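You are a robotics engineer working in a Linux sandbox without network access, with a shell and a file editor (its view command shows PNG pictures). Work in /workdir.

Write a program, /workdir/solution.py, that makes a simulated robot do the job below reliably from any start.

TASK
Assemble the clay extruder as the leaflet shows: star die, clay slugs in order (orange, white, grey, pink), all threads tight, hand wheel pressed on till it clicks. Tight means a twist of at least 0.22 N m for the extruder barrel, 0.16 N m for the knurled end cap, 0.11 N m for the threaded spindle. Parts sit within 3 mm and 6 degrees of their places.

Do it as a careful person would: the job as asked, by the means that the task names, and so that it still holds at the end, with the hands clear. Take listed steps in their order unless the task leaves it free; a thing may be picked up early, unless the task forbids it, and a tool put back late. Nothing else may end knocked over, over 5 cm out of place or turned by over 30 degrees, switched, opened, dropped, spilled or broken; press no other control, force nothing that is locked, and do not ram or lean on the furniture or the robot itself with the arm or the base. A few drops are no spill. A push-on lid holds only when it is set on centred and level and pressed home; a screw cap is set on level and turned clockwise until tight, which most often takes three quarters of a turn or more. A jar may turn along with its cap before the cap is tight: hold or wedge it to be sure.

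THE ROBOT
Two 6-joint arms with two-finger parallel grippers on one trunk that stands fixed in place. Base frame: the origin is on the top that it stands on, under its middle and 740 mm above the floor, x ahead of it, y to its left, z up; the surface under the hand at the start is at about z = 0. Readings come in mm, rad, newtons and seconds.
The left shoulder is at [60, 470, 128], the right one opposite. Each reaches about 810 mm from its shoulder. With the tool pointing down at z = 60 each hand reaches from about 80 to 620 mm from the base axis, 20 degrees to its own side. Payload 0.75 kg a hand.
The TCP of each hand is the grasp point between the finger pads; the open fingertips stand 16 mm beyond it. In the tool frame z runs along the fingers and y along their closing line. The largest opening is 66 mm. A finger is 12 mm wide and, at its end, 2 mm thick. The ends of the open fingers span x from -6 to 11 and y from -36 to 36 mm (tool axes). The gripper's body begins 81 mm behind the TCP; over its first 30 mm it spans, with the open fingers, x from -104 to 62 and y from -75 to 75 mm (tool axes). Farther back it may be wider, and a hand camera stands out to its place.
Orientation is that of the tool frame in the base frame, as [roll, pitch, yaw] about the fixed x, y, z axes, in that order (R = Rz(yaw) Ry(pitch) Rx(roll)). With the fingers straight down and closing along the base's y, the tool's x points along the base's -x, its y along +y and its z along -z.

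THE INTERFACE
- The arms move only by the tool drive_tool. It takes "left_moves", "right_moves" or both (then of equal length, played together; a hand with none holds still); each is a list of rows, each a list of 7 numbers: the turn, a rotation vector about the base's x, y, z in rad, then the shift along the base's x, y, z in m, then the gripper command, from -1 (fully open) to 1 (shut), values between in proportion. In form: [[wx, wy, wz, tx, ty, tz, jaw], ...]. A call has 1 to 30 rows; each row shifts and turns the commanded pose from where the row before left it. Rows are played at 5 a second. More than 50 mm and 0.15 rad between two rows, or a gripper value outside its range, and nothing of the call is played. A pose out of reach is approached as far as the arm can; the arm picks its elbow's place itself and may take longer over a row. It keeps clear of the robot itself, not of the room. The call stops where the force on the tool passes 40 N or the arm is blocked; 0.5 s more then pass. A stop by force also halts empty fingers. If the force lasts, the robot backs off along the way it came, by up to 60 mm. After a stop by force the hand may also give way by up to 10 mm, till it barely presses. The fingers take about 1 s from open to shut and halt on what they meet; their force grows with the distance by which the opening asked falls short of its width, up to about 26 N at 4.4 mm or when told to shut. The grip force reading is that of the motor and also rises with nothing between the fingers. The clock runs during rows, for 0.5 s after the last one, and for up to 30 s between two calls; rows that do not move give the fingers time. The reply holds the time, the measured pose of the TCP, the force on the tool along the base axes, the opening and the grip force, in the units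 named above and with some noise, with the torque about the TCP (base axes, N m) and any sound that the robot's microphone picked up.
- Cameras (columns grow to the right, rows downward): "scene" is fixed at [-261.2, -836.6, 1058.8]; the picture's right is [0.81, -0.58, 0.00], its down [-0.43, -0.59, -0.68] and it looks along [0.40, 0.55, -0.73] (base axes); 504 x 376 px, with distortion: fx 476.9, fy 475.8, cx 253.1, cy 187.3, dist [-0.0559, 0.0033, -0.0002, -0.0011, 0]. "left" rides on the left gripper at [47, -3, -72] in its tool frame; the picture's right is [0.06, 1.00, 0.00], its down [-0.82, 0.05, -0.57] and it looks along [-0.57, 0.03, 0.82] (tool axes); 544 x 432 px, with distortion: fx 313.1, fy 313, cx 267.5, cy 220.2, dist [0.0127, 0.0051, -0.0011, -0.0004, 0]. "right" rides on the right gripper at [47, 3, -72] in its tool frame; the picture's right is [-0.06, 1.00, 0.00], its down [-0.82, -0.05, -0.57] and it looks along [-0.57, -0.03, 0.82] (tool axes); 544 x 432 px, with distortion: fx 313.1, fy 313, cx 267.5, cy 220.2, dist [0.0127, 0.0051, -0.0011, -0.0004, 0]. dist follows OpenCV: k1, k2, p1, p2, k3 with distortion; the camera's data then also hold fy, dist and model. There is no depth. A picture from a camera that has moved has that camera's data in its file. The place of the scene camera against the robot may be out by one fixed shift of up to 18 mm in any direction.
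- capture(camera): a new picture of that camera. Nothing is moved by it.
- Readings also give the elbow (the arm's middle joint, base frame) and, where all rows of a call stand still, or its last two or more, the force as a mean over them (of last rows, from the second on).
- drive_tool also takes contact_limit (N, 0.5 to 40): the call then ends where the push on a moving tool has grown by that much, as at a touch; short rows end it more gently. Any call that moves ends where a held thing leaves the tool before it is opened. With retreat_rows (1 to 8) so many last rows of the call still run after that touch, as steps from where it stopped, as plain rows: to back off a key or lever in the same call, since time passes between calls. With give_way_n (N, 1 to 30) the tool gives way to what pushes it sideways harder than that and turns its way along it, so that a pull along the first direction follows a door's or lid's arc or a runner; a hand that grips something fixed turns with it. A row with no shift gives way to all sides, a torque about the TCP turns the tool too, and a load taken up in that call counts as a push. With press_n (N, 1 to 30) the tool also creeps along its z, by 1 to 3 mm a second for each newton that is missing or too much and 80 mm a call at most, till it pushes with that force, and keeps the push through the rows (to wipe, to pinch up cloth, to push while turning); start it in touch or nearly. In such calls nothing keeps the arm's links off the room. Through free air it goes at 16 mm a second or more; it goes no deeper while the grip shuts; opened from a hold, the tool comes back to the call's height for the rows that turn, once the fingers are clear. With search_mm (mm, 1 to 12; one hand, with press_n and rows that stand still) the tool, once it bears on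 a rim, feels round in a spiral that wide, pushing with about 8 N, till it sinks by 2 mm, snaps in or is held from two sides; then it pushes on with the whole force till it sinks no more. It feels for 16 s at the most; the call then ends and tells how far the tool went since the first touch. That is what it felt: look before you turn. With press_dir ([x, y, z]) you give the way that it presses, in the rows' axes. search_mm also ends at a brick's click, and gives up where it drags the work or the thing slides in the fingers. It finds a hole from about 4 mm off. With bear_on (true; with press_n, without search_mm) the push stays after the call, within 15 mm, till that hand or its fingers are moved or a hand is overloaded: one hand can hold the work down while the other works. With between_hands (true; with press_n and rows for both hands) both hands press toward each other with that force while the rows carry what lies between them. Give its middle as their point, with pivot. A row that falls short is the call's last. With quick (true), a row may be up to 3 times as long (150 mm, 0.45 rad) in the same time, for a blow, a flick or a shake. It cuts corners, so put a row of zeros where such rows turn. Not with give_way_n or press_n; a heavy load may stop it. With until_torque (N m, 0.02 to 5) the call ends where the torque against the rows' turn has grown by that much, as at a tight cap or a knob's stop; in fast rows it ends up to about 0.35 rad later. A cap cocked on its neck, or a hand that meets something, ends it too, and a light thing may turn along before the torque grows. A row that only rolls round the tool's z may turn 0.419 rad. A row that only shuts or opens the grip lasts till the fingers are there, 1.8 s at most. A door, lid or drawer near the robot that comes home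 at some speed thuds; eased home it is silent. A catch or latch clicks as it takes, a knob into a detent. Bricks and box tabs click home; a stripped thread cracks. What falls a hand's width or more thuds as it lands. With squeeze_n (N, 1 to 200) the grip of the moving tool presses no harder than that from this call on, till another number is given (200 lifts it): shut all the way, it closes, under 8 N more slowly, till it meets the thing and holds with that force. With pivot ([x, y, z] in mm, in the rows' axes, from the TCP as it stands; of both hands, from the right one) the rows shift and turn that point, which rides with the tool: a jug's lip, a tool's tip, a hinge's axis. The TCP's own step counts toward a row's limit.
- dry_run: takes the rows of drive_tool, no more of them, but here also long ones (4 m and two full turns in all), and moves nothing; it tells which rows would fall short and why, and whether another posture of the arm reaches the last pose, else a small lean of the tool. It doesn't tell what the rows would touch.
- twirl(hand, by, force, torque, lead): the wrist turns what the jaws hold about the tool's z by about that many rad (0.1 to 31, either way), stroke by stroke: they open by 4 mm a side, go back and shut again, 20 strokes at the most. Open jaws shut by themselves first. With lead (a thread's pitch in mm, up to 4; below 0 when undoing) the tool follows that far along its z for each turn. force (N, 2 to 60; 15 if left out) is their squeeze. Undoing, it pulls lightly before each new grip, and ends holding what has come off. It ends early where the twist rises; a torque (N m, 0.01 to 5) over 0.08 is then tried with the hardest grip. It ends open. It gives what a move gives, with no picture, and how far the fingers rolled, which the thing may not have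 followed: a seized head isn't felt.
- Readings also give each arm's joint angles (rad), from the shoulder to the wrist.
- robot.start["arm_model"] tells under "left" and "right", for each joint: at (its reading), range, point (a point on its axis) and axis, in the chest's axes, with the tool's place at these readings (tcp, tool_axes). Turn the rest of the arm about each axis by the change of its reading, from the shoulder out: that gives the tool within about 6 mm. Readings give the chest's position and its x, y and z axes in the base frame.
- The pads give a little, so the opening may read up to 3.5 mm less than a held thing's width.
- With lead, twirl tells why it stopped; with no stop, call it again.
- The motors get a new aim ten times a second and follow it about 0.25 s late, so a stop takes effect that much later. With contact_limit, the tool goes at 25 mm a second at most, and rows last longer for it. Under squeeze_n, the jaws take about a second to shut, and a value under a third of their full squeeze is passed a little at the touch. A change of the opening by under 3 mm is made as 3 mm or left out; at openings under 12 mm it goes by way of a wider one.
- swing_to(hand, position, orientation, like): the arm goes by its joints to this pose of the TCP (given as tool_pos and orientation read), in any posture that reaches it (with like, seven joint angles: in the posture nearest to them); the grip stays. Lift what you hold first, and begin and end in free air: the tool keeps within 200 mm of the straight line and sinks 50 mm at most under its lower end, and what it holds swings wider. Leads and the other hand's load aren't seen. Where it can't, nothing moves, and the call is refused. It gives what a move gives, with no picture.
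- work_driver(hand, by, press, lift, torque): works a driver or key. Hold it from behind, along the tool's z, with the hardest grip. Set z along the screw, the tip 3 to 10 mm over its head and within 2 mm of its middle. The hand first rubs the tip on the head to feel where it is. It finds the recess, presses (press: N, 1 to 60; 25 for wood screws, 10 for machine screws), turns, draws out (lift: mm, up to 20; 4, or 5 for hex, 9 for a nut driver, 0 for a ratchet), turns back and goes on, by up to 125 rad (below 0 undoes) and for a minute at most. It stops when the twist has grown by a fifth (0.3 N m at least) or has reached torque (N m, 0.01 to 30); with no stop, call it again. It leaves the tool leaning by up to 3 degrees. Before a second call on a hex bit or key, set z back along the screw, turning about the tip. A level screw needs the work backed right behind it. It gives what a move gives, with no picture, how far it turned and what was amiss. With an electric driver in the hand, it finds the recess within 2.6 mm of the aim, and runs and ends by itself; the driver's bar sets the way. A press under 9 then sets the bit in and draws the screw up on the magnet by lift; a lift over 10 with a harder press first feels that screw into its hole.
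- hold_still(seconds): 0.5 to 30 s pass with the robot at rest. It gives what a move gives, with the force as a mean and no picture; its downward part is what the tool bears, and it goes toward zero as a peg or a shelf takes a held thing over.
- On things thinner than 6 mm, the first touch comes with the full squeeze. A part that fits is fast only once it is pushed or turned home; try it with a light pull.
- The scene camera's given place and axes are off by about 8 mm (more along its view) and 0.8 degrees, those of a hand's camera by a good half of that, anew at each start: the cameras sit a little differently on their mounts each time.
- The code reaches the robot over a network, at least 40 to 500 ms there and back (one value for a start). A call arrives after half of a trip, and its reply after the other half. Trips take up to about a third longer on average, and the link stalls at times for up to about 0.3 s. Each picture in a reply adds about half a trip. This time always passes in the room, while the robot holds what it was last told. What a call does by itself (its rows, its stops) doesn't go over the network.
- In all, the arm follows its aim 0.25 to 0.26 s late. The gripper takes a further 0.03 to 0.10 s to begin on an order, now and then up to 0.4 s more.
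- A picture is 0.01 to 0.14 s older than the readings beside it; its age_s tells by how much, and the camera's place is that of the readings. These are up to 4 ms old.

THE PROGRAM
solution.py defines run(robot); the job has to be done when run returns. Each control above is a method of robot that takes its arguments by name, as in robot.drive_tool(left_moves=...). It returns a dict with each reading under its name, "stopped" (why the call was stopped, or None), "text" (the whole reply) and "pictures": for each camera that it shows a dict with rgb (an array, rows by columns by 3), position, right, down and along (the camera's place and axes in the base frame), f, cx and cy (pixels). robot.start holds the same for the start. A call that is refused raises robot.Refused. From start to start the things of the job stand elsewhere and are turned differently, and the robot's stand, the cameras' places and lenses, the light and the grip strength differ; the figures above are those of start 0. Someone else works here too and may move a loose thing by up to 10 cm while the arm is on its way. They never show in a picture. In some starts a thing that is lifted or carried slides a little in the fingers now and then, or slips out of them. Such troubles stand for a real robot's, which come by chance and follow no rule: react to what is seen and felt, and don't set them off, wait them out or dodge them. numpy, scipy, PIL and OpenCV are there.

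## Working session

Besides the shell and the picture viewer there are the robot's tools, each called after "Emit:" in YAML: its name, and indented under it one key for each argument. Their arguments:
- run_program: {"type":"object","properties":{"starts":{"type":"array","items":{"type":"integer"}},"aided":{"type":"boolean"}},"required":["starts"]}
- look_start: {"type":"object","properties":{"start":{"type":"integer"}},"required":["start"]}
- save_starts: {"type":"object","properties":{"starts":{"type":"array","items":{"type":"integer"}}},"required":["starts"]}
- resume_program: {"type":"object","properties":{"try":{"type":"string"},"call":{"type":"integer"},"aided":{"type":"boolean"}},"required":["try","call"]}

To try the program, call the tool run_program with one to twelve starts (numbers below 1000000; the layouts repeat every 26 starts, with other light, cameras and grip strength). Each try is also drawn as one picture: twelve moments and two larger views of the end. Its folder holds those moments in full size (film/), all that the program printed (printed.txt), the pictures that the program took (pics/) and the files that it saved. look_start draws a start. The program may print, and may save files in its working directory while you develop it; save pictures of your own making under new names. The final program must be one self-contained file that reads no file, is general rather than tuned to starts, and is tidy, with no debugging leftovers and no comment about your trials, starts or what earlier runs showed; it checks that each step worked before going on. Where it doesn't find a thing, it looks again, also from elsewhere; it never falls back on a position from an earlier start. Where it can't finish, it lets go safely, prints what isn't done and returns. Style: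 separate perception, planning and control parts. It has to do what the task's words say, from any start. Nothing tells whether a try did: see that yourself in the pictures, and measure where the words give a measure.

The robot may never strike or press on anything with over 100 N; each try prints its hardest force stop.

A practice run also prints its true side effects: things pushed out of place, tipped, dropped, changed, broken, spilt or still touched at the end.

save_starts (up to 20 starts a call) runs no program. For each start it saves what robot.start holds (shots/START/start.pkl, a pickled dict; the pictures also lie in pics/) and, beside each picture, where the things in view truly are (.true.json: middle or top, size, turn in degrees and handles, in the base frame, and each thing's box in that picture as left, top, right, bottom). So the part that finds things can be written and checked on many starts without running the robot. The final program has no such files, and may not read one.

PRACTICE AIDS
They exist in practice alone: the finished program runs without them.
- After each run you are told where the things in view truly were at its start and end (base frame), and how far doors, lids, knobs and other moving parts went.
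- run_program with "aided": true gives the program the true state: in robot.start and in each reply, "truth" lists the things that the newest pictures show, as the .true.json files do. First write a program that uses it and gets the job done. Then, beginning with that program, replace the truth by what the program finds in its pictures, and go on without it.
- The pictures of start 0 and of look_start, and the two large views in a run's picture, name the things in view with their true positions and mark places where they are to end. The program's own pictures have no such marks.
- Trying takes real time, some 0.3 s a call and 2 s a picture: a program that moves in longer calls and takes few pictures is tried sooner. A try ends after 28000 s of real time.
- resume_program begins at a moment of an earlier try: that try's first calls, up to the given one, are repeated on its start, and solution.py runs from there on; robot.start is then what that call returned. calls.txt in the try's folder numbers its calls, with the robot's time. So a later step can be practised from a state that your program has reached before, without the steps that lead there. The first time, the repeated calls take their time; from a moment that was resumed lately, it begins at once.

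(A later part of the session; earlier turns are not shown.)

```bash
cd /workdir/dev; ls; wc -l src/*; cat src/10_geometry* src/20_robot* src/30_things*
```

```text
ba.py
ba2.py
base0.py
build.py
c.py
data.py
devlog.py
e1.py
e2.py
e3.py
ed.py
fing.py
fing2.py
fit.py
g4.py
g5.py
geo.py
geo2.py
geo3.py
harness.py
kin.py
lib.py
m.py
mon.sh
mont.py
off.py
sfm.py
sm.py
src
src_ctx3
src_ctx5
stats.py
t1.py
t10.py
t11.py
t12.py
t13.py
t14.py
t2.py
t3.py
t4.py
t5.py
t6.py
t7.py
t8.py
t9.py
tc.py
tc2.py
td.py
tp.py
x1.py
x2.py
x3.py
x4.py
x5.py
x6.py
x7.py
x8.py
y1.py
z1.py
   180 src/10_geometry.py
    77 src/20_robot.py
    66 src/30_things.py
   228 src/40_views.py
   107 src/45_fit.py
   305 src/50_find.py
    45 src/55_measure.py
   404 src/60_plan.py
   161 src/70_arm.py
   253 src/80_job.py
   264 src/90_assembly.py
  2090 total
"""Assembles the clay extruder with two arms and their hand cameras.

The file has four parts: models (geometry, robot, things), perception, planning and control.
Lengths are in mm, angles in rad, poses are 4 x 4 matrices in the base frame.
"""
import heapq
import itertools
import math
from dataclasses import dataclass
from functools import cache, partial

import cv2
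import numpy as np
from scipy.optimize import least_squares
from scipy.spatial import ConvexHull
from scipy.spatial.distance import cdist
from scipy.spatial.transform import Rotation


class Trouble(Exception):
    """A step did not work; the message tells what was seen or felt."""


# ======================================================================================
# Models: geometry
# ======================================================================================

DEG = np.pi / 180
UP = np.array([0.0, 0.0, 1.0])


def rot_y(a):
    c, s = math.cos(a), math.sin(a)
    return np.array([[c, 0, s], [0, 1, 0], [-s, 0, c]])


def rot_z(a):
    c, s = math.cos(a), math.sin(a)
    return np.array([[c, -s, 0], [s, c, 0], [0, 0, 1]])


def rot_vec(w):
    return cv2.Rodrigues(np.asarray(w, float))[0]


def vec_rot(R):
    return Rotation.from_matrix(R).as_rotvec()


def pose(p=(0, 0, 0), R=np.eye(3)):
    T = np.eye(4)
    T[:3, :3], T[:3, 3] = R, p
    return T


def inverse(T):
    return pose(-T[:3, :3].T @ T[:3, 3], T[:3, :3].T)


def apply(T, points):
    return np.asarray(points, float) @ T[:3, :3].T + T[:3, 3]


def shifted(T, by):
    return pose(T[:3, 3] + by, T[:3, :3])


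def unit(v):
    return v / np.maximum(np.linalg.norm(v, axis=-1, keepdims=True), 1e-9)


def angle_between(a, b):
    return math.acos(max(-1.0, min(1.0, a @ b / math.sqrt((a @ a) * (b @ b)))))


def wrap(a, period=2 * np.pi):
    return (a + period / 2) % period - period / 2


def turn_onto(a, b):
    """The smallest rotation that takes direction a to direction b."""
    axis = np.cross(a, b)
    if np.linalg.norm(axis) < 1e-6:
        axis = np.cross(a, [0.6, 0.8, 0.0])
    return rot_vec(unit(axis) * angle_between(a, b))


def between(a, b, step):
    """Poses along the straight way from a (left out) to b, about step mm apart."""
    shift, turn = b[:3, 3] - a[:3, 3], vec_rot(b[:3, :3] @ a[:3, :3].T)
    count = 1 + int(max(np.linalg.norm(shift), 150 * np.linalg.norm(turn)) / step)
    return [pose(a[:3, 3] + t * shift, rot_vec(t * turn) @ a[:3, :3]) for t in np.arange(1, count + 1) / count]


def spun(T, angle, about):
    """A pose turned about the upright through a point."""
    return pose(about, rot_z(angle)) @ shifted(T, -np.asarray(about))


def yaw_of(T):
    return float(np.arctan2(T[1, 0], T[0, 0]))


def tilt_of(T):
    return angle_between(T[:3, 2], UP)


def pointing_down(yaw, lean=0.0):
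    """Tool axes with the camera looking towards yaw and the fingers leaning that way."""
    return rot_z(yaw) @ rot_y(np.pi - lean)



def ring(radius, z, sides=48):
    """Corners of a regular polygon about the z axis, the first of them on x."""
    turn = np.arange(sides) * 2 * np.pi / sides
    return np.c_[radius * np.cos(turn), radius * np.sin(turn), np.full(sides, z)]


def edge_pieces(a, b, normal, other_normal):
    """Cuts an edge into short pieces: rows of middle, extent and its two faces' normals."""
    count = int(np.linalg.norm(b - a) / 2.5) + 1
    middles = a + (np.arange(count)[:, None] + 0.5) / count * (b - a)
    return np.c_[middles, np.tile(np.r_[(b - a) / count, normal, other_normal], (count, 1))]


class Solid:
    """A convex body, with the rims of any holes in its ends and any bands round its side."""

    def __init__(self, corners, rims=(), bands=()):
        self.corners = np.asarray(corners, float)
        self.low, self.high = self.corners.min(0), self.corners.max(0)
        hull = ConvexHull(self.corners)
        self.planes = np.unique(hull.equations.round(5), axis=0)
        normals, edges = hull.equations[:, :3], []
        for face, (triangle, neighbours) in enumerate(zip(hull.simplices, hull.neighbors)):
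            for k, other in enumerate(neighbours):
                if other > face and normals[face] @ normals[other] < 0.9999:
                    edges.append(edge_pieces(*self.corners[np.delete(triangle, k)], normals[face], normals[other]))
        for rim in rims:
            normal = UP * np.sign(rim[0, 2] - self.corners[:, 2].mean())
            edges += [edge_pieces(a, b, normal, normal) for a, b in zip(rim, np.roll(rim, 1, axis=0))]
        for band in bands:
            edges += [edge_pieces(a, b, *[unit((a + b) * [1, 1, 0])] * 2) for a, b in zip(band, np.roll(band, 1, axis=0))]
        self.edges = np.vstack(edges)

    def outline(self, eye):
        """The pieces of edge that show from a place: rows of middle, extent and, on the border, a way outwards."""
        middle, extent, normal, other = np.split(self.edges, 4, axis=1)
        facing, other_facing = (((eye - middle) * n).sum(1) > 0 for n in (normal, other))
        bend, border = (normal * other).sum(1), facing != other_facing
        shown = border | (facing & ((bend < 0.6) | (bend > 0.9999)))
        return np.c_[middle, extent, (normal + other) * border[:, None]][shown]

    def distance(self, points):
        """How far points lie outside (at least)."""
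        return (points @ self.planes[:, :3].T + self.planes[:, 3]).max(-1)

    def hides(self, points, eye):
        """Which points lie in or behind this body, seen from a place."""
        at_eye = self.planes[:, :3] @ eye + self.planes[:, 3] + 0.2
        at_point = points @ self.planes[:, :3].T + self.planes[:, 3] + 0.2
        crossing = at_eye / np.where(at_eye == at_point, 1e-9, at_eye - at_point)
        enters = np.where(at_point < at_eye, crossing, 0).max(1)
        leaves = np.where(at_point > at_eye, crossing, 1).min(1)
        return enters < np.minimum(leaves, 1)


def turned(profile, rims=(), bands=()):
    """A body of revolution; its profile, rims and bands are (radius, height) pairs."""
    profile, rims, bands = ([ring(*circle) for circle in circles] for circles in (profile, rims, bands))
    return Solid(np.vstack(profile), rims, bands)


def cylinder(radius, low, high):
    return turned([(radius, low), (radius, high)])


def box(x_range, y_range, z_range, rims=()):
    return Solid(list(itertools.product(x_range, y_range, z_range)), rims)

# ======================================================================================
# Models: the robot
# ======================================================================================

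SIDES = {"right": 1, "left": -1}
UPPER_ARM = np.array([60.0, 0.0, 300.0])
FOREARM, HAND = 300.0, 200.0
FULL_OPENING, FINGERTIP = 66.0, 16.0
PAD_X = 3.0  # the middle of the pads along the tool's x
# Outline of a shut finger as its camera sees it: front edge, tip and outer edge.
FINGER_OUTLINE = np.array([[-18.23, 4.61, -30], [-1.35, -0.13, 15.75], [8.78, 0.08, 16.41], [17.33, 23.12, -30]])


class Kinematics:
    """One arm's joints and its camera mount; calibration fills in offsets and mount."""

    def __init__(self, side, start):
        model = start["arm_model"][side]
        self.mirror = SIDES[side]
        self.shoulder = np.round(start["chest position"]) + model["point"][1]
        self.limits = np.delete(np.array(model["range"]), 2, axis=0)
        self.forget_calibration()

    def forget_calibration(self):
        self.offsets = np.zeros(6)  # true joint angles less the read ones
        roll = Rotation.from_euler("xyz", [-35.0, 0, 90 + 3.43 * self.mirror], degrees=True)
        self.mount = pose([47, 3 * self.mirror, -72], roll.as_matrix())

    def chain(self, q):
        """Elbow, wrist and tool pose at joint angles q."""
        upper = rot_z(self.mirror * q[0]) @ rot_y(q[1])
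        fore = upper @ rot_y(q[2])
        tool = fore @ rot_z(self.mirror * q[3]) @ rot_y(q[4]) @ rot_z(self.mirror * q[5])
        elbow = self.shoulder + upper @ UPPER_ARM
        wrist = elbow + FOREARM * fore[:, 2]
        return elbow, wrist, pose(wrist + HAND * tool[:, 2], tool)

    def tool(self, q):
        return self.chain(q)[2]

    def joints(self, T):
        """Joint angles for a tool pose, elbow up; None if it is too far away."""
        d = T[:3, 3] - HAND * T[:3, 2] - self.shoulder
        upper, bend = np.linalg.norm(UPPER_ARM), np.arctan2(UPPER_ARM[0], UPPER_ARM[2])
        cosine = (d @ d - upper ** 2 - FOREARM ** 2) / (2 * upper * FOREARM)
        if abs(cosine) > 1:
            return None
        knee, azimuth = np.arccos(cosine), np.arctan2(d[1], d[0])
        rise = np.arctan2(np.hypot(d[0], d[1]), d[2])
        rise -= np.arctan2(FOREARM * np.sin(knee), upper + FOREARM * np.cos(knee))
        W = (rot_z(azimuth) @ rot_y(rise + knee)).T @ T[:3, :3]
        return np.array([self.mirror * azimuth, rise - bend, knee + bend,
                         self.mirror * np.arctan2(W[1, 2], W[0, 2]), np.arccos(np.clip(W[2, 2], -1, 1)),
                         self.mirror * np.arctan2(W[2, 1], -W[2, 0])])

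    def ease(self, q):
        """How far (rad) a posture is from joint limits, full stretch and a straight wrist."""
        if q is None:
            return -1.0
        to_limits = np.minimum(q - self.limits[:, 0], self.limits[:, 1] - q).min()
        return float(min(to_limits - 0.1, q[2] - 0.5, q[4] - 0.3, 2.0 - abs(q[3]), q[0] + 0.6, 1.75 - q[0]))

    def reaches(self, T):
        return self.ease(self.joints(T)) > 0

    def bearing(self, point):
        """Direction and level distance of a point from the shoulder."""
        d = np.asarray(point)[:2] - self.shoulder[:2]
        return float(np.arctan2(d[1], d[0])), float(np.hypot(*d))

    def around_shoulder(self, azimuth, radius, height, turn=0.0, lean=0.0):
        """A tool pose given in polar terms; angles count towards the other arm."""
        azimuth, turn = self.mirror * azimuth, self.mirror * turn
        p = self.shoulder[:2] + radius * np.array([np.cos(azimuth), np.sin(azimuth)])
        return pose([*p, height], pointing_down(azimuth + turn, lean))



# ======================================================================================
# Models: the things (each stands on its own z = 0, with its axis along z)
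# ======================================================================================

BOARD = np.array([330.0, 880.0, 9.0])
SLUGS = ("orange slug", "white slug", "grey slug", "pink slug")
SHAPES = {
    "board": [box((-165, 165), (-440, 440), (0, 9))],
    "leaflet": [Solid([(x, y, z) for x, z in ((0, 0), (195, 0), (195, 265)) for y in (-210, 210)])],
    "block": [box((-40, 40), (-40, 40), (0, 45), rims=[ring(5.3, 45)])],
    "stand": [box((-69.3, 69.3), (-59, 59), (0, 10)),
              Solid(np.vstack([ring(32, 10), ring(32, 44)]), rims=[ring(23.7, 44, 6) @ rot_z(30 * DEG)])],
    "holder": [turned([(22, 16.8), (22, 34), (21.2, 35)], rims=[(19, 35)])],
    **dict.fromkeys(("star die", "square die"), [turned([(16, 0), (17, 1), (17, 8), (16, 9)], rims=[(16, 0), (16, 9)])]),
    "barrel": [turned([(16.55, 0), (17.1, 2.5), (17.1, 92.5), (16.55, 95)], rims=[(15.3, 0), (15.3, 95)],
                      bands=[(17.1, 10.7), (17.1, 84.3)])],
    **dict.fromkeys(SLUGS, [turned([(12.45, 0), (14.2, 4), (14.7, 8), (14.2, 12), (12.45, 16)])]),
    "piston": [turned([(13.6, 0), (14, 1.3), (14, 16.7), (13, 18)])],
    "cap": [turned([(22.3, 0), (22.3, 21.5), (21.3, 23)], rims=[(6.6, 23)])],
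    "spindle": [turned([(3.5, 0), (4.8, 2), (4.8, 82)]), turned([(13, 82), (14, 83), (14, 95), (13, 96)], rims=[(13, 96)]),
                turned([(4.7, 96), (4.7, 107), (3.8, 108)], rims=[(3.8, 108)])],
    "wheel": [turned([(27, 0), (27, 13.2), (22, 17), (5, 19)])],
}
BARREL_MOUTH = [cylinder(15.3, 94, 95)]


def height_of(name):
    return max(solid.high[2] for solid in SHAPES[name])


@dataclass(frozen=True)
class Part:
    """Where a part goes and how it is handled."""
    base: str  # what it goes in or on
    seat: float  # how high its foot ends over the stand's
    width: float  # between the pads
    height: float
    tips: float  # how high the fingertips stay when it is taken from above
    squeeze: float
    side_holds: tuple  # heights on its axis at which it can be taken from the side
    either_way_up: bool = False


@dataclass(frozen=True)
class Thread:
    travel: float  # from where the part first rests to its seat
    pitch: float
    tight: float  # the twist that it must take, in N m
    firm: float  # a twist that it takes only at the very end of its thread


# In the leaflet's order.
PARTS = {
    "holder": Part("stand", 28, 44, 35, 21, 20, (25,)),
    "star die": Part("holder", 45, 34, 9, 2.5, 15, (4.5, 6.5), True),
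    "barrel": Part("holder", 54, 34, 95, 70, 26, (60, 50, 70), True),
    **{name: Part("barrel", 54 + 16 * i, 27, 16, 4.5, 4, (8.5,), True) for i, name in enumerate(SLUGS)},
    "piston": Part("barrel", 118, 28, 18, 7, 15, (9,)),
    "cap": Part("barrel", 139, 44.5, 23, 7, 20, (12,)),
    "spindle": Part("cap", 137, 28, 108, 80, 26, (89,)),
    "wheel": Part("spindle", 233, 54, 19, 3, 26, (8,)),
}
THREADS = {"barrel": Thread(6.5, 2, 0.22, 0.36), "cap": Thread(6, 2, 0.16, 0.34), "spindle": Thread(20, 5, 0.11, 0.22)}
BLOCK_FLOOR = 5.0  # how high the spindle's foot stands in the block
```

```bash
cd /workdir/dev; cat src/40_views* src/45_fit*
```

```text
# ======================================================================================
# Perception: pictures and self-calibration
# ======================================================================================


def sample(image, uv):
    """Bilinear lookup at pixel places of any shape."""
    flat = np.asarray(uv, np.float32).reshape(-1, 2)
    rows = np.resize(flat, (-(-len(flat) // 1024), 1024, 2))
    values = cv2.remap(image, rows, None, cv2.INTER_LINEAR, borderMode=cv2.BORDER_REPLICATE)
    return values.reshape(-1, *image.shape[2:])[:len(flat)].reshape(*np.shape(uv)[:-1], *image.shape[2:])


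def ground_grid(x_range, y_range, step, z):
    x, y = np.meshgrid(np.arange(*x_range, step), np.arange(*y_range, step), indexing="ij")
    return np.stack([x, y, np.full(x.shape, z)], -1).astype(np.float32)


class View:
    """A picture of a hand camera with the posture that it was taken from."""

    def __init__(self, picture, kin, read_joints, opening):
        self.rgb = np.ascontiguousarray(picture["rgb"])
        self.focal = np.array([picture["f"], picture.get("fy", picture["f"])])
        self.middle = np.array([picture["cx"], picture["cy"]]) - 0.5
        self.dist = np.array(picture.get("dist", np.zeros(5)), float)
        self.kin, self.read_joints, self.opening = kin, read_joints, opening
        self.smooth = cv2.GaussianBlur(self.rgb.astype(np.float32), (0, 0), 0.8)
        self.slopes = [cv2.Scharr(self.smooth, -1, *way, scale=1 / 32) for way in ((1, 0), (0, 1))]
        self.colours = None
        self.place()

    def place(self):
        """Takes over the arm's present calibration and masks the fingers."""
        self.tool = self.kin.tool(self.read_joints + self.kin.offsets)
        self.camera = self.tool @ self.kin.mount
        self.eye = self.camera[:3, 3]
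        self.open_area = np.ones(self.rgb.shape[:2], np.uint8)
        front, tip_front, tip_back, back = FINGER_OUTLINE
        outline = np.array([front + 0.7 * (front - tip_front), tip_front, tip_back, back,
                            back + [0, 90, 0], front + [-12, 90, -30]]) + [0, self.opening / 2, 0]
        for side in (1, -1):
            corners = self.project(apply(self.tool, outline * [1, side, 1]), distorted=False)
            cv2.fillPoly(self.open_area, [np.round(corners).astype(np.int32)], 0)
        self.open_area = cv2.erode(self.open_area, np.ones((7, 7)), borderValue=0)

    def project(self, points, camera=None, distorted=True):
        camera = self.camera if camera is None else camera
        local = (points - camera[:3, 3]) @ camera[:3, :3]
        xy = local[..., :2] / np.maximum(local[..., 2:], 1e-3)
        if distorted:
            xy = np.clip(xy, -3, 3)
            x, y = xy[..., 0], xy[..., 1]
            k1, k2, p1, p2, _ = self.dist
            r = x * x + y * y
            gain = 1 + r * (k1 + k2 * r)
            xy = np.stack([x * gain + 2 * p1 * x * y + p2 * (r + 2 * x * x),
                           y * gain + 2 * p2 * x * y + p1 * (r + 2 * y * y)], -1)
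        return xy * self.focal + self.middle

    def directions(self, uv):
        """Unit rays through pixels, in the camera's own axes."""
        K = np.array([[self.focal[0], 0, self.middle[0]], [0, self.focal[1], self.middle[1]], [0, 0, 1]])
        xy = cv2.undistortPoints(np.asarray(uv, float).reshape(-1, 1, 2), K, self.dist).reshape(-1, 2)
        return unit(np.c_[xy, np.ones(len(xy))])

    def shows(self, uv):
        return sample(self.open_area, uv) > 0


def finger_edges(view, mount):
    """Pixels along both fingers' outlines and the outward normals there."""
    points, ahead, signs = [], [], []
    for side in (1, -1):
        outline = (FINGER_OUTLINE + [0, view.opening / 2, 0]) * [1, side, 1]
        for a, b, steps in ((0, 1, np.linspace(0.1, 0.95, 24)), (1, 2, np.linspace(0.2, 0.8, 6)),
                            (2, 3, np.linspace(0.05, 0.7, 16))):
            points.append(outline[a] + steps[:, None] * (outline[b] - outline[a]))
            ahead.append(points[-1] + unit(outline[b] - outline[a]))
            signs += [side] * len(steps)
    uv = view.project(np.vstack(points), mount)
    along = unit(view.project(np.vstack(ahead), mount) - uv)
    return uv, np.c_[along[:, 1], -along[:, 0]] * np.array(signs)[:, None]


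def peak_offset(before, at, after):
    """Where a parabola through three samples peaks, from the middle one."""
    return np.clip(0.5 * (before - after) / np.minimum(before - 2 * at + after, -1e-9), -1, 1)


def find_fingers(views):
    """Locates the fingers in one hand's pictures: a first mount and their outline's pixels."""
    view = views[0]
    image = np.median([v.smooth.mean(2) for v in views], axis=0).astype(np.float32)
    logs = np.log(image + 10)

    def contrast(mount, gap):
        uv, normal = finger_edges(view, mount)
        return np.minimum(sample(logs, uv + gap * normal) - sample(logs, uv - gap * normal), 0.8).sum()

    mount = view.kin.mount
    for steps, gap in (((np.arange(-10, 11, 2), np.arange(-10, 11, 2), np.arange(-18, 19, 3)), 6),
                       ((np.arange(-2, 2.1, 0.7), np.arange(-2, 2.1, 0.7), np.arange(-4, 4.1, 1)), 2.5)):
        mount = max((mount @ pose(d) for d in itertools.product(*steps)), key=lambda m: contrast(m, gap))
    uv, normal = finger_edges(view, mount)
    reach = np.arange(-6, 6.1, 0.5)
    slope = np.gradient(sample(image, uv[:, None] + reach[:, None] * normal[:, None]), axis=1)
    slope = cv2.GaussianBlur(slope, (5, 1), 1.0)
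    best, rows = 1 + slope[:, 1:-1].argmax(1), np.arange(len(uv))
    fine = peak_offset(slope[rows, best - 1], slope[rows, best], slope[rows, best + 1])
    edge = uv + (reach[best] + 0.5 * fine)[:, None] * normal
    inside = np.all((edge > 6) & (edge < np.array(image.shape[::-1]) - 7), axis=1)
    return mount, edge, inside & (slope[rows, best] > 1)


def track_grain(views, search):
    """Follows specks of the table from picture to picture: rows of view, track, u, v."""
    step, half = 0.8, 14
    grid = ground_grid((60, 640), (-560, 520), step, BOARD[2])
    flats = []
    for view in views:
        uv = view.project(grid).astype(np.float32)
        r, g, b = cv2.split(cv2.GaussianBlur(view.smooth, (0, 0), 2))
        wood = cv2.morphologyEx(((r > 1.06 * g) & (g > 1.04 * b)).astype(np.uint8), cv2.MORPH_CLOSE, np.ones((9, 9)))
        usable = cv2.remap(wood * view.open_area, uv, None, cv2.INTER_NEAREST)
        usable[np.linalg.norm(grid - view.eye, axis=-1) > 500] = 0
        flat = cv2.remap(np.log(view.rgb.mean(2, dtype=np.float32) + 10), uv, None, cv2.INTER_CUBIC)
        flats.append((cv2.GaussianBlur(flat, (0, 0), 1.0) - cv2.GaussianBlur(flat, (0, 0), 5),
                      cv2.erode(usable, np.ones((25, 25)), borderValue=0)))
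    rows, count, span = [], 0, half + int(search / step)
    for i, (flat, usable) in enumerate(flats):
        specks = cv2.goodFeaturesToTrack(flat, 70, 0.03, 18, mask=usable, blockSize=7)
        for col, row in [] if specks is None else specks.reshape(-1, 2).astype(int):
            patch = flat[row - half:row + half + 1, col - half:col + half + 1]
            if patch.shape != (2 * half + 1,) * 2:
                continue
            seen = [(i, grid[row, col])]
            for j, (other, other_usable) in enumerate(flats):
                if j == i or not other_usable[row, col]:
                    continue
                top, left = max(0, row - span), max(0, col - span)
                match = cv2.matchTemplate(other[top:row + span + 1, left:col + span + 1], patch, cv2.TM_CCOEFF_NORMED)
                r, c = np.unravel_index(match.argmax(), match.shape)
                rivals = match.copy()
                rivals[max(0, r - 4):r + 5, max(0, c - 4):c + 5] = 0
                if (match[r, c] > max(0.72, rivals.max() + 0.1) and 0 < r < len(match) - 1
                        and 0 < c < match.shape[1] - 1 and other_usable[top + r + half, left + c + half]):
                    fine = [peak_offset(*match[r - 1:r + 2, c]), peak_offset(*match[r, c - 1:c + 2]), 0]
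                    seen.append((j, grid[top + r + half, left + c + half] + step * np.array(fine)))
            if len(seen) > 1:
                rows += [(j, count, *views[j].project(place)) for j, place in seen]
                count += 1
    return np.array(rows).reshape(-1, 4)


def table_level(heights):
    """The table's height among specks that lie on it or on the board."""
    levels = np.arange(-7, 7.1, 0.5)[:, None]
    misses = np.minimum(np.abs(heights - levels), np.abs(heights - levels - BOARD[2]))
    return levels[np.minimum(misses, 2.5).sum(1).argmin(), 0]


def calibrate(views):
    """Fits both arms' joint offsets and camera mounts to the fingers and the table's grain.

    Returns the tracked specks of the table in the base frame.
    """
    arms = list({id(v.kin): v.kin for v in views}.values())
    arm_of = [arms.index(v.kin) for v in views]
    fingers = []
    for kin in arms:
        own = [v for v in views if v.kin is kin]
        kin.mount, edge, good = find_fingers(own)
        fingers.append((own[0], kin.mount, edge, good))
    spread = np.tile(np.r_[np.array([1.0, 0.5, 0.5, 3, 3, 3]) * DEG, 5, 5, 5, np.full(3, 0.4 * DEG)], len(arms))

    def unpack(x):
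        x = (x * spread).reshape(-1, 12)
        return x[:, :6], [f[1] @ pose(d[6:9], rot_vec(d[9:])) for f, d in zip(fingers, x)]

    def intersect(x, levels, trust):
        offsets, mounts = unpack(x)
        cameras = np.array([v.kin.tool(v.read_joints + offsets[a]) @ mounts[a] for v, a in zip(views, arm_of)])
        rays, eyes = np.einsum("nij,nj->ni", cameras[seen_in, :3, :3], local), cameras[seen_in, :3, 3]
        across = np.eye(3) - rays[:, :, None] * rays[:, None, :]
        A, b = np.add.reduceat(across, first), np.add.reduceat(np.einsum("nij,nj->ni", across, eyes), first)
        A[:, 2, 2] += trust ** 2
        b[:, 2] += trust ** 2 * levels
        points = np.linalg.solve(A, b[..., None])[..., 0]
        return points, np.einsum("nij,nj->ni", across, points[track] - eyes)

    def errors(x, levels, trust):
        points, misses = intersect(x, levels, trust)
        outlines = []
        for (view, _, edge, good), mount in zip(fingers, unpack(x)[1]):
            uv, normal = finger_edges(view, mount)
            outlines.append(((uv - edge) * normal).sum(1)[good])
        return np.concatenate([misses.ravel(), trust * (points[:, 2] - levels), *outlines, 0.5 * x])

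    x = np.zeros(len(spread))
    for search, scales in ((45, (8, 2, 0.6)), (12, (0.4,))):
        for view in views:
            view.place()
        rows = track_grain(views, search)
        if len(rows) < 150:
            raise Trouble("the table shows too little grain to calibrate the cameras")
        seen_in, track = rows[:, 0].astype(int), rows[:, 1].astype(int)
        first = np.flatnonzero(np.diff(track, prepend=-1))
        local = np.vstack([views[j].directions(uv) for j, uv in zip(seen_in, rows[:, 2:])])
        levels, trust = np.full(len(first), BOARD[2] * 0.7), np.full(len(first), 0.05)
        for scale in scales:
            x = least_squares(errors, x, loss="cauchy", f_scale=scale, max_nfev=12, args=(levels, trust)).x
        for _ in range(2):
            points, misses = intersect(x, levels, np.full(len(first), 0.02))
            heights = points[:, 2] - table_level(points[:, 2])
            levels = np.where(heights > BOARD[2] / 2, BOARD[2], 0.0)
            sure = (np.abs(heights - levels) < 2.5) & (np.maximum.reduceat(np.abs(misses).max(1), first) < 1)
            trust = np.where(sure, 0.5, 0.02)
            x = least_squares(errors, x, loss="soft_l1", f_scale=0.3, max_nfev=8, args=(levels, trust)).x
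        for kin, offsets, mount in zip(arms, *unpack(x)):
            kin.offsets, kin.mount = offsets, mount
    for view in views:
        view.place()
    if sure.mean() < 0.5:
        raise Trouble("the pictures of the table do not agree with each other")
    return points[sure]



# ======================================================================================
# Perception: fitting a shape to edges
# ======================================================================================


def visible_outline(shape, T, view, others=()):
    """Pieces of a shape's edges that a view shows: places, pixels, normals, weights and which are on the border.

    others are (shape, pose) pairs that may stand in the way. On the border the normals point outwards.
    """
    eye, pieces = apply(inverse(T), view.eye), []
    for solid in shape:
        own = solid.outline(eye)
        for other in shape:
            if other is not solid:
                own = own[~other.hides(own[:, :3], eye)]
        pieces.append(own)
    points, extents, outwards = (vectors @ T[:3, :3].T for vectors in np.split(np.vstack(pieces), 3, axis=1))
    points = points + T[:3, 3]
    uv = view.project(points)
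    clear = view.shows(uv) & ((points - view.eye) @ view.camera[:3, 2] > 20)
    for other, place in others:
        back = inverse(place)
        for solid in other:
            clear[clear] = ~solid.hides(apply(back, points[clear]), apply(back, view.eye))
    points, uv, extents, outwards = points[clear], uv[clear], extents[clear], outwards[clear]
    along = view.project(points + extents / 2) - view.project(points - extents / 2)
    normals = unit(along[:, ::-1] * [1, -1])
    normals[((view.project(points + outwards) - uv) * normals).sum(1) < 0] *= -1
    return points, uv, normals, np.minimum(np.linalg.norm(along, axis=1) / 3, 1.5), outwards.any(1)


def edges_across(view, uv, normal, reach, tint, border):
    """The four clearest edges on each line through a pixel: their offsets and strengths (0 to about 1).

    On the border of a thing of some tint, those count most that have the tint on their inner side.
    """
    steps = np.arange(-int(reach) - 1, int(reach) + 2.0)
    pixels = uv[:, None] + steps[:, None] * normal[:, None]
    du, dv = (sample(slope, pixels) for slope in view.slopes)
    nu, nv = normal.T[:, :, None, None]
    across, along = np.linalg.norm(du * nu + dv * nv, axis=-1), np.linalg.norm(dv * nu - du * nv, axis=-1)
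    power = np.maximum(across ** 2 - 3 * along ** 2, 0)
    strength = power / (power + (0.035 * (sample(view.smooth, pixels).mean(-1) + 30)) ** 2) * view.shows(pixels)
    if tint:
        shares = share_of(tint, sample(against_wood(view), pixels))
        falls = cv2.filter2D(shares, -1, np.array([[1, 1, 1, 0, -1, -1, -1]]) / 3, borderType=cv2.BORDER_REPLICATE)
        strength *= 1 + np.clip(3 * falls, -0.9, 0.5) * border[:, None]
    before, at, after = across[:, :-2], across[:, 1:-1], across[:, 2:]
    strength = strength[:, 1:-1] * (at > before) * (at >= after) * (0.5 + 0.5 * at / (at.max(1, keepdims=True) + 1e-6))
    best = np.argsort(-strength, axis=1)[:, :4]
    return [np.take_along_axis(a, best, 1) for a in (steps[1:-1] + peak_offset(before, at, after), strength)]


def edge_evidence(shape, T, views, others, reach, pivot, tint):
    """For each visible piece of edge: pixels moved per change of pose, nearby edges and a weight."""
    found = []
    for view in views:
        points, uv, normal, weight, border = visible_outline(shape, T, view, others)
        if len(points) > 5:
            slopes = np.stack([((view.project(points + 0.1 * axis) - uv) * normal).sum(1) * 10 for axis in np.eye(3)], 1)
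            pixels = min(4 + reach * np.linalg.norm(slopes, axis=1).max(), 40)
            edges = edges_across(view, uv, normal, pixels, tint, border)
            found.append((np.c_[slopes, np.cross(points - pivot, slopes)], *edges, weight))
    return [np.concatenate(column) for column in zip(*found)]


def fit_shape(shape, T, views, spread, others=(), about=None, tint=None):
    """Moves a shape from a guessed pose onto the edges in some views.

    spread tells how far off the guess may be: three shifts (mm) and three turns (degrees),
    along the axes of the pose about. Returns the pose and the share of its outline that lies on edges.
    """
    about = pose(T[:3, 3]) if about is None else about
    scale = np.kron(np.eye(2), about[:3, :3]) * (np.array(spread, float) * [1, 1, 1, DEG, DEG, DEG])
    guess, x = T, np.zeros(6)
    for reach, widths in ((1.5 * max(spread[:3]), (2.0, 1.4)), (0.5, (1.4, 1.0, 0.8)), (0.0, (0.8, 0.7, 0.7))):
        evidence = edge_evidence(shape, T, views, others, reach, about[:3, 3] + scale[:3] @ x, tint)
        if not evidence:
            return T, 0.0
        J, offsets, strengths, weights = evidence
        J, step = J @ scale, np.zeros(6)

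        def support(moves, width):
            misses = offsets - moves[..., None]
            return misses, strengths * np.exp(-0.5 * (misses / width) ** 2)

        if reach > 0.5:
            pixels = np.sqrt(weights @ J ** 2 / weights.sum())
            counts = np.minimum(np.ceil(1.5 * pixels / 1.8) * (pixels > 1), 12)
            while np.prod(2 * counts + 1) > 3000:
                counts[counts.argmax()] -= 1
            grid = np.array(list(itertools.product(*(np.linspace(-1.5, 1.5, 2 * int(n) + 1) * (n > 0) for n in counts))))
            some = slice(None, None, len(J) // 250 + 1)
            near = strengths[some] * np.exp(-0.125 * (offsets[some] - (grid @ J[some].T)[..., None]) ** 2)
            step = grid[(near.max(-1) @ weights[some] * np.exp(-0.02 * (grid ** 2).sum(1))).argmax()]
        for width in widths * 2:
            misses, votes = support(J @ step, width)
            rows, best = np.arange(len(J)), votes.argmax(1)
            trust = 0.3 * weights * votes[rows, best]
            step = step + np.linalg.solve(J.T @ (trust[:, None] * J) + np.eye(6), J.T @ (trust * misses[rows, best]) - x - step)
        x = x + step
        change = scale @ x
        T = pose(about[:3, 3] + change[:3], rot_vec(change[3:])) @ shifted(guess, -about[:3, 3])
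    return T, float(support(J @ step, 1.0)[1].max(1) @ weights / (weights.sum() + 5))
```

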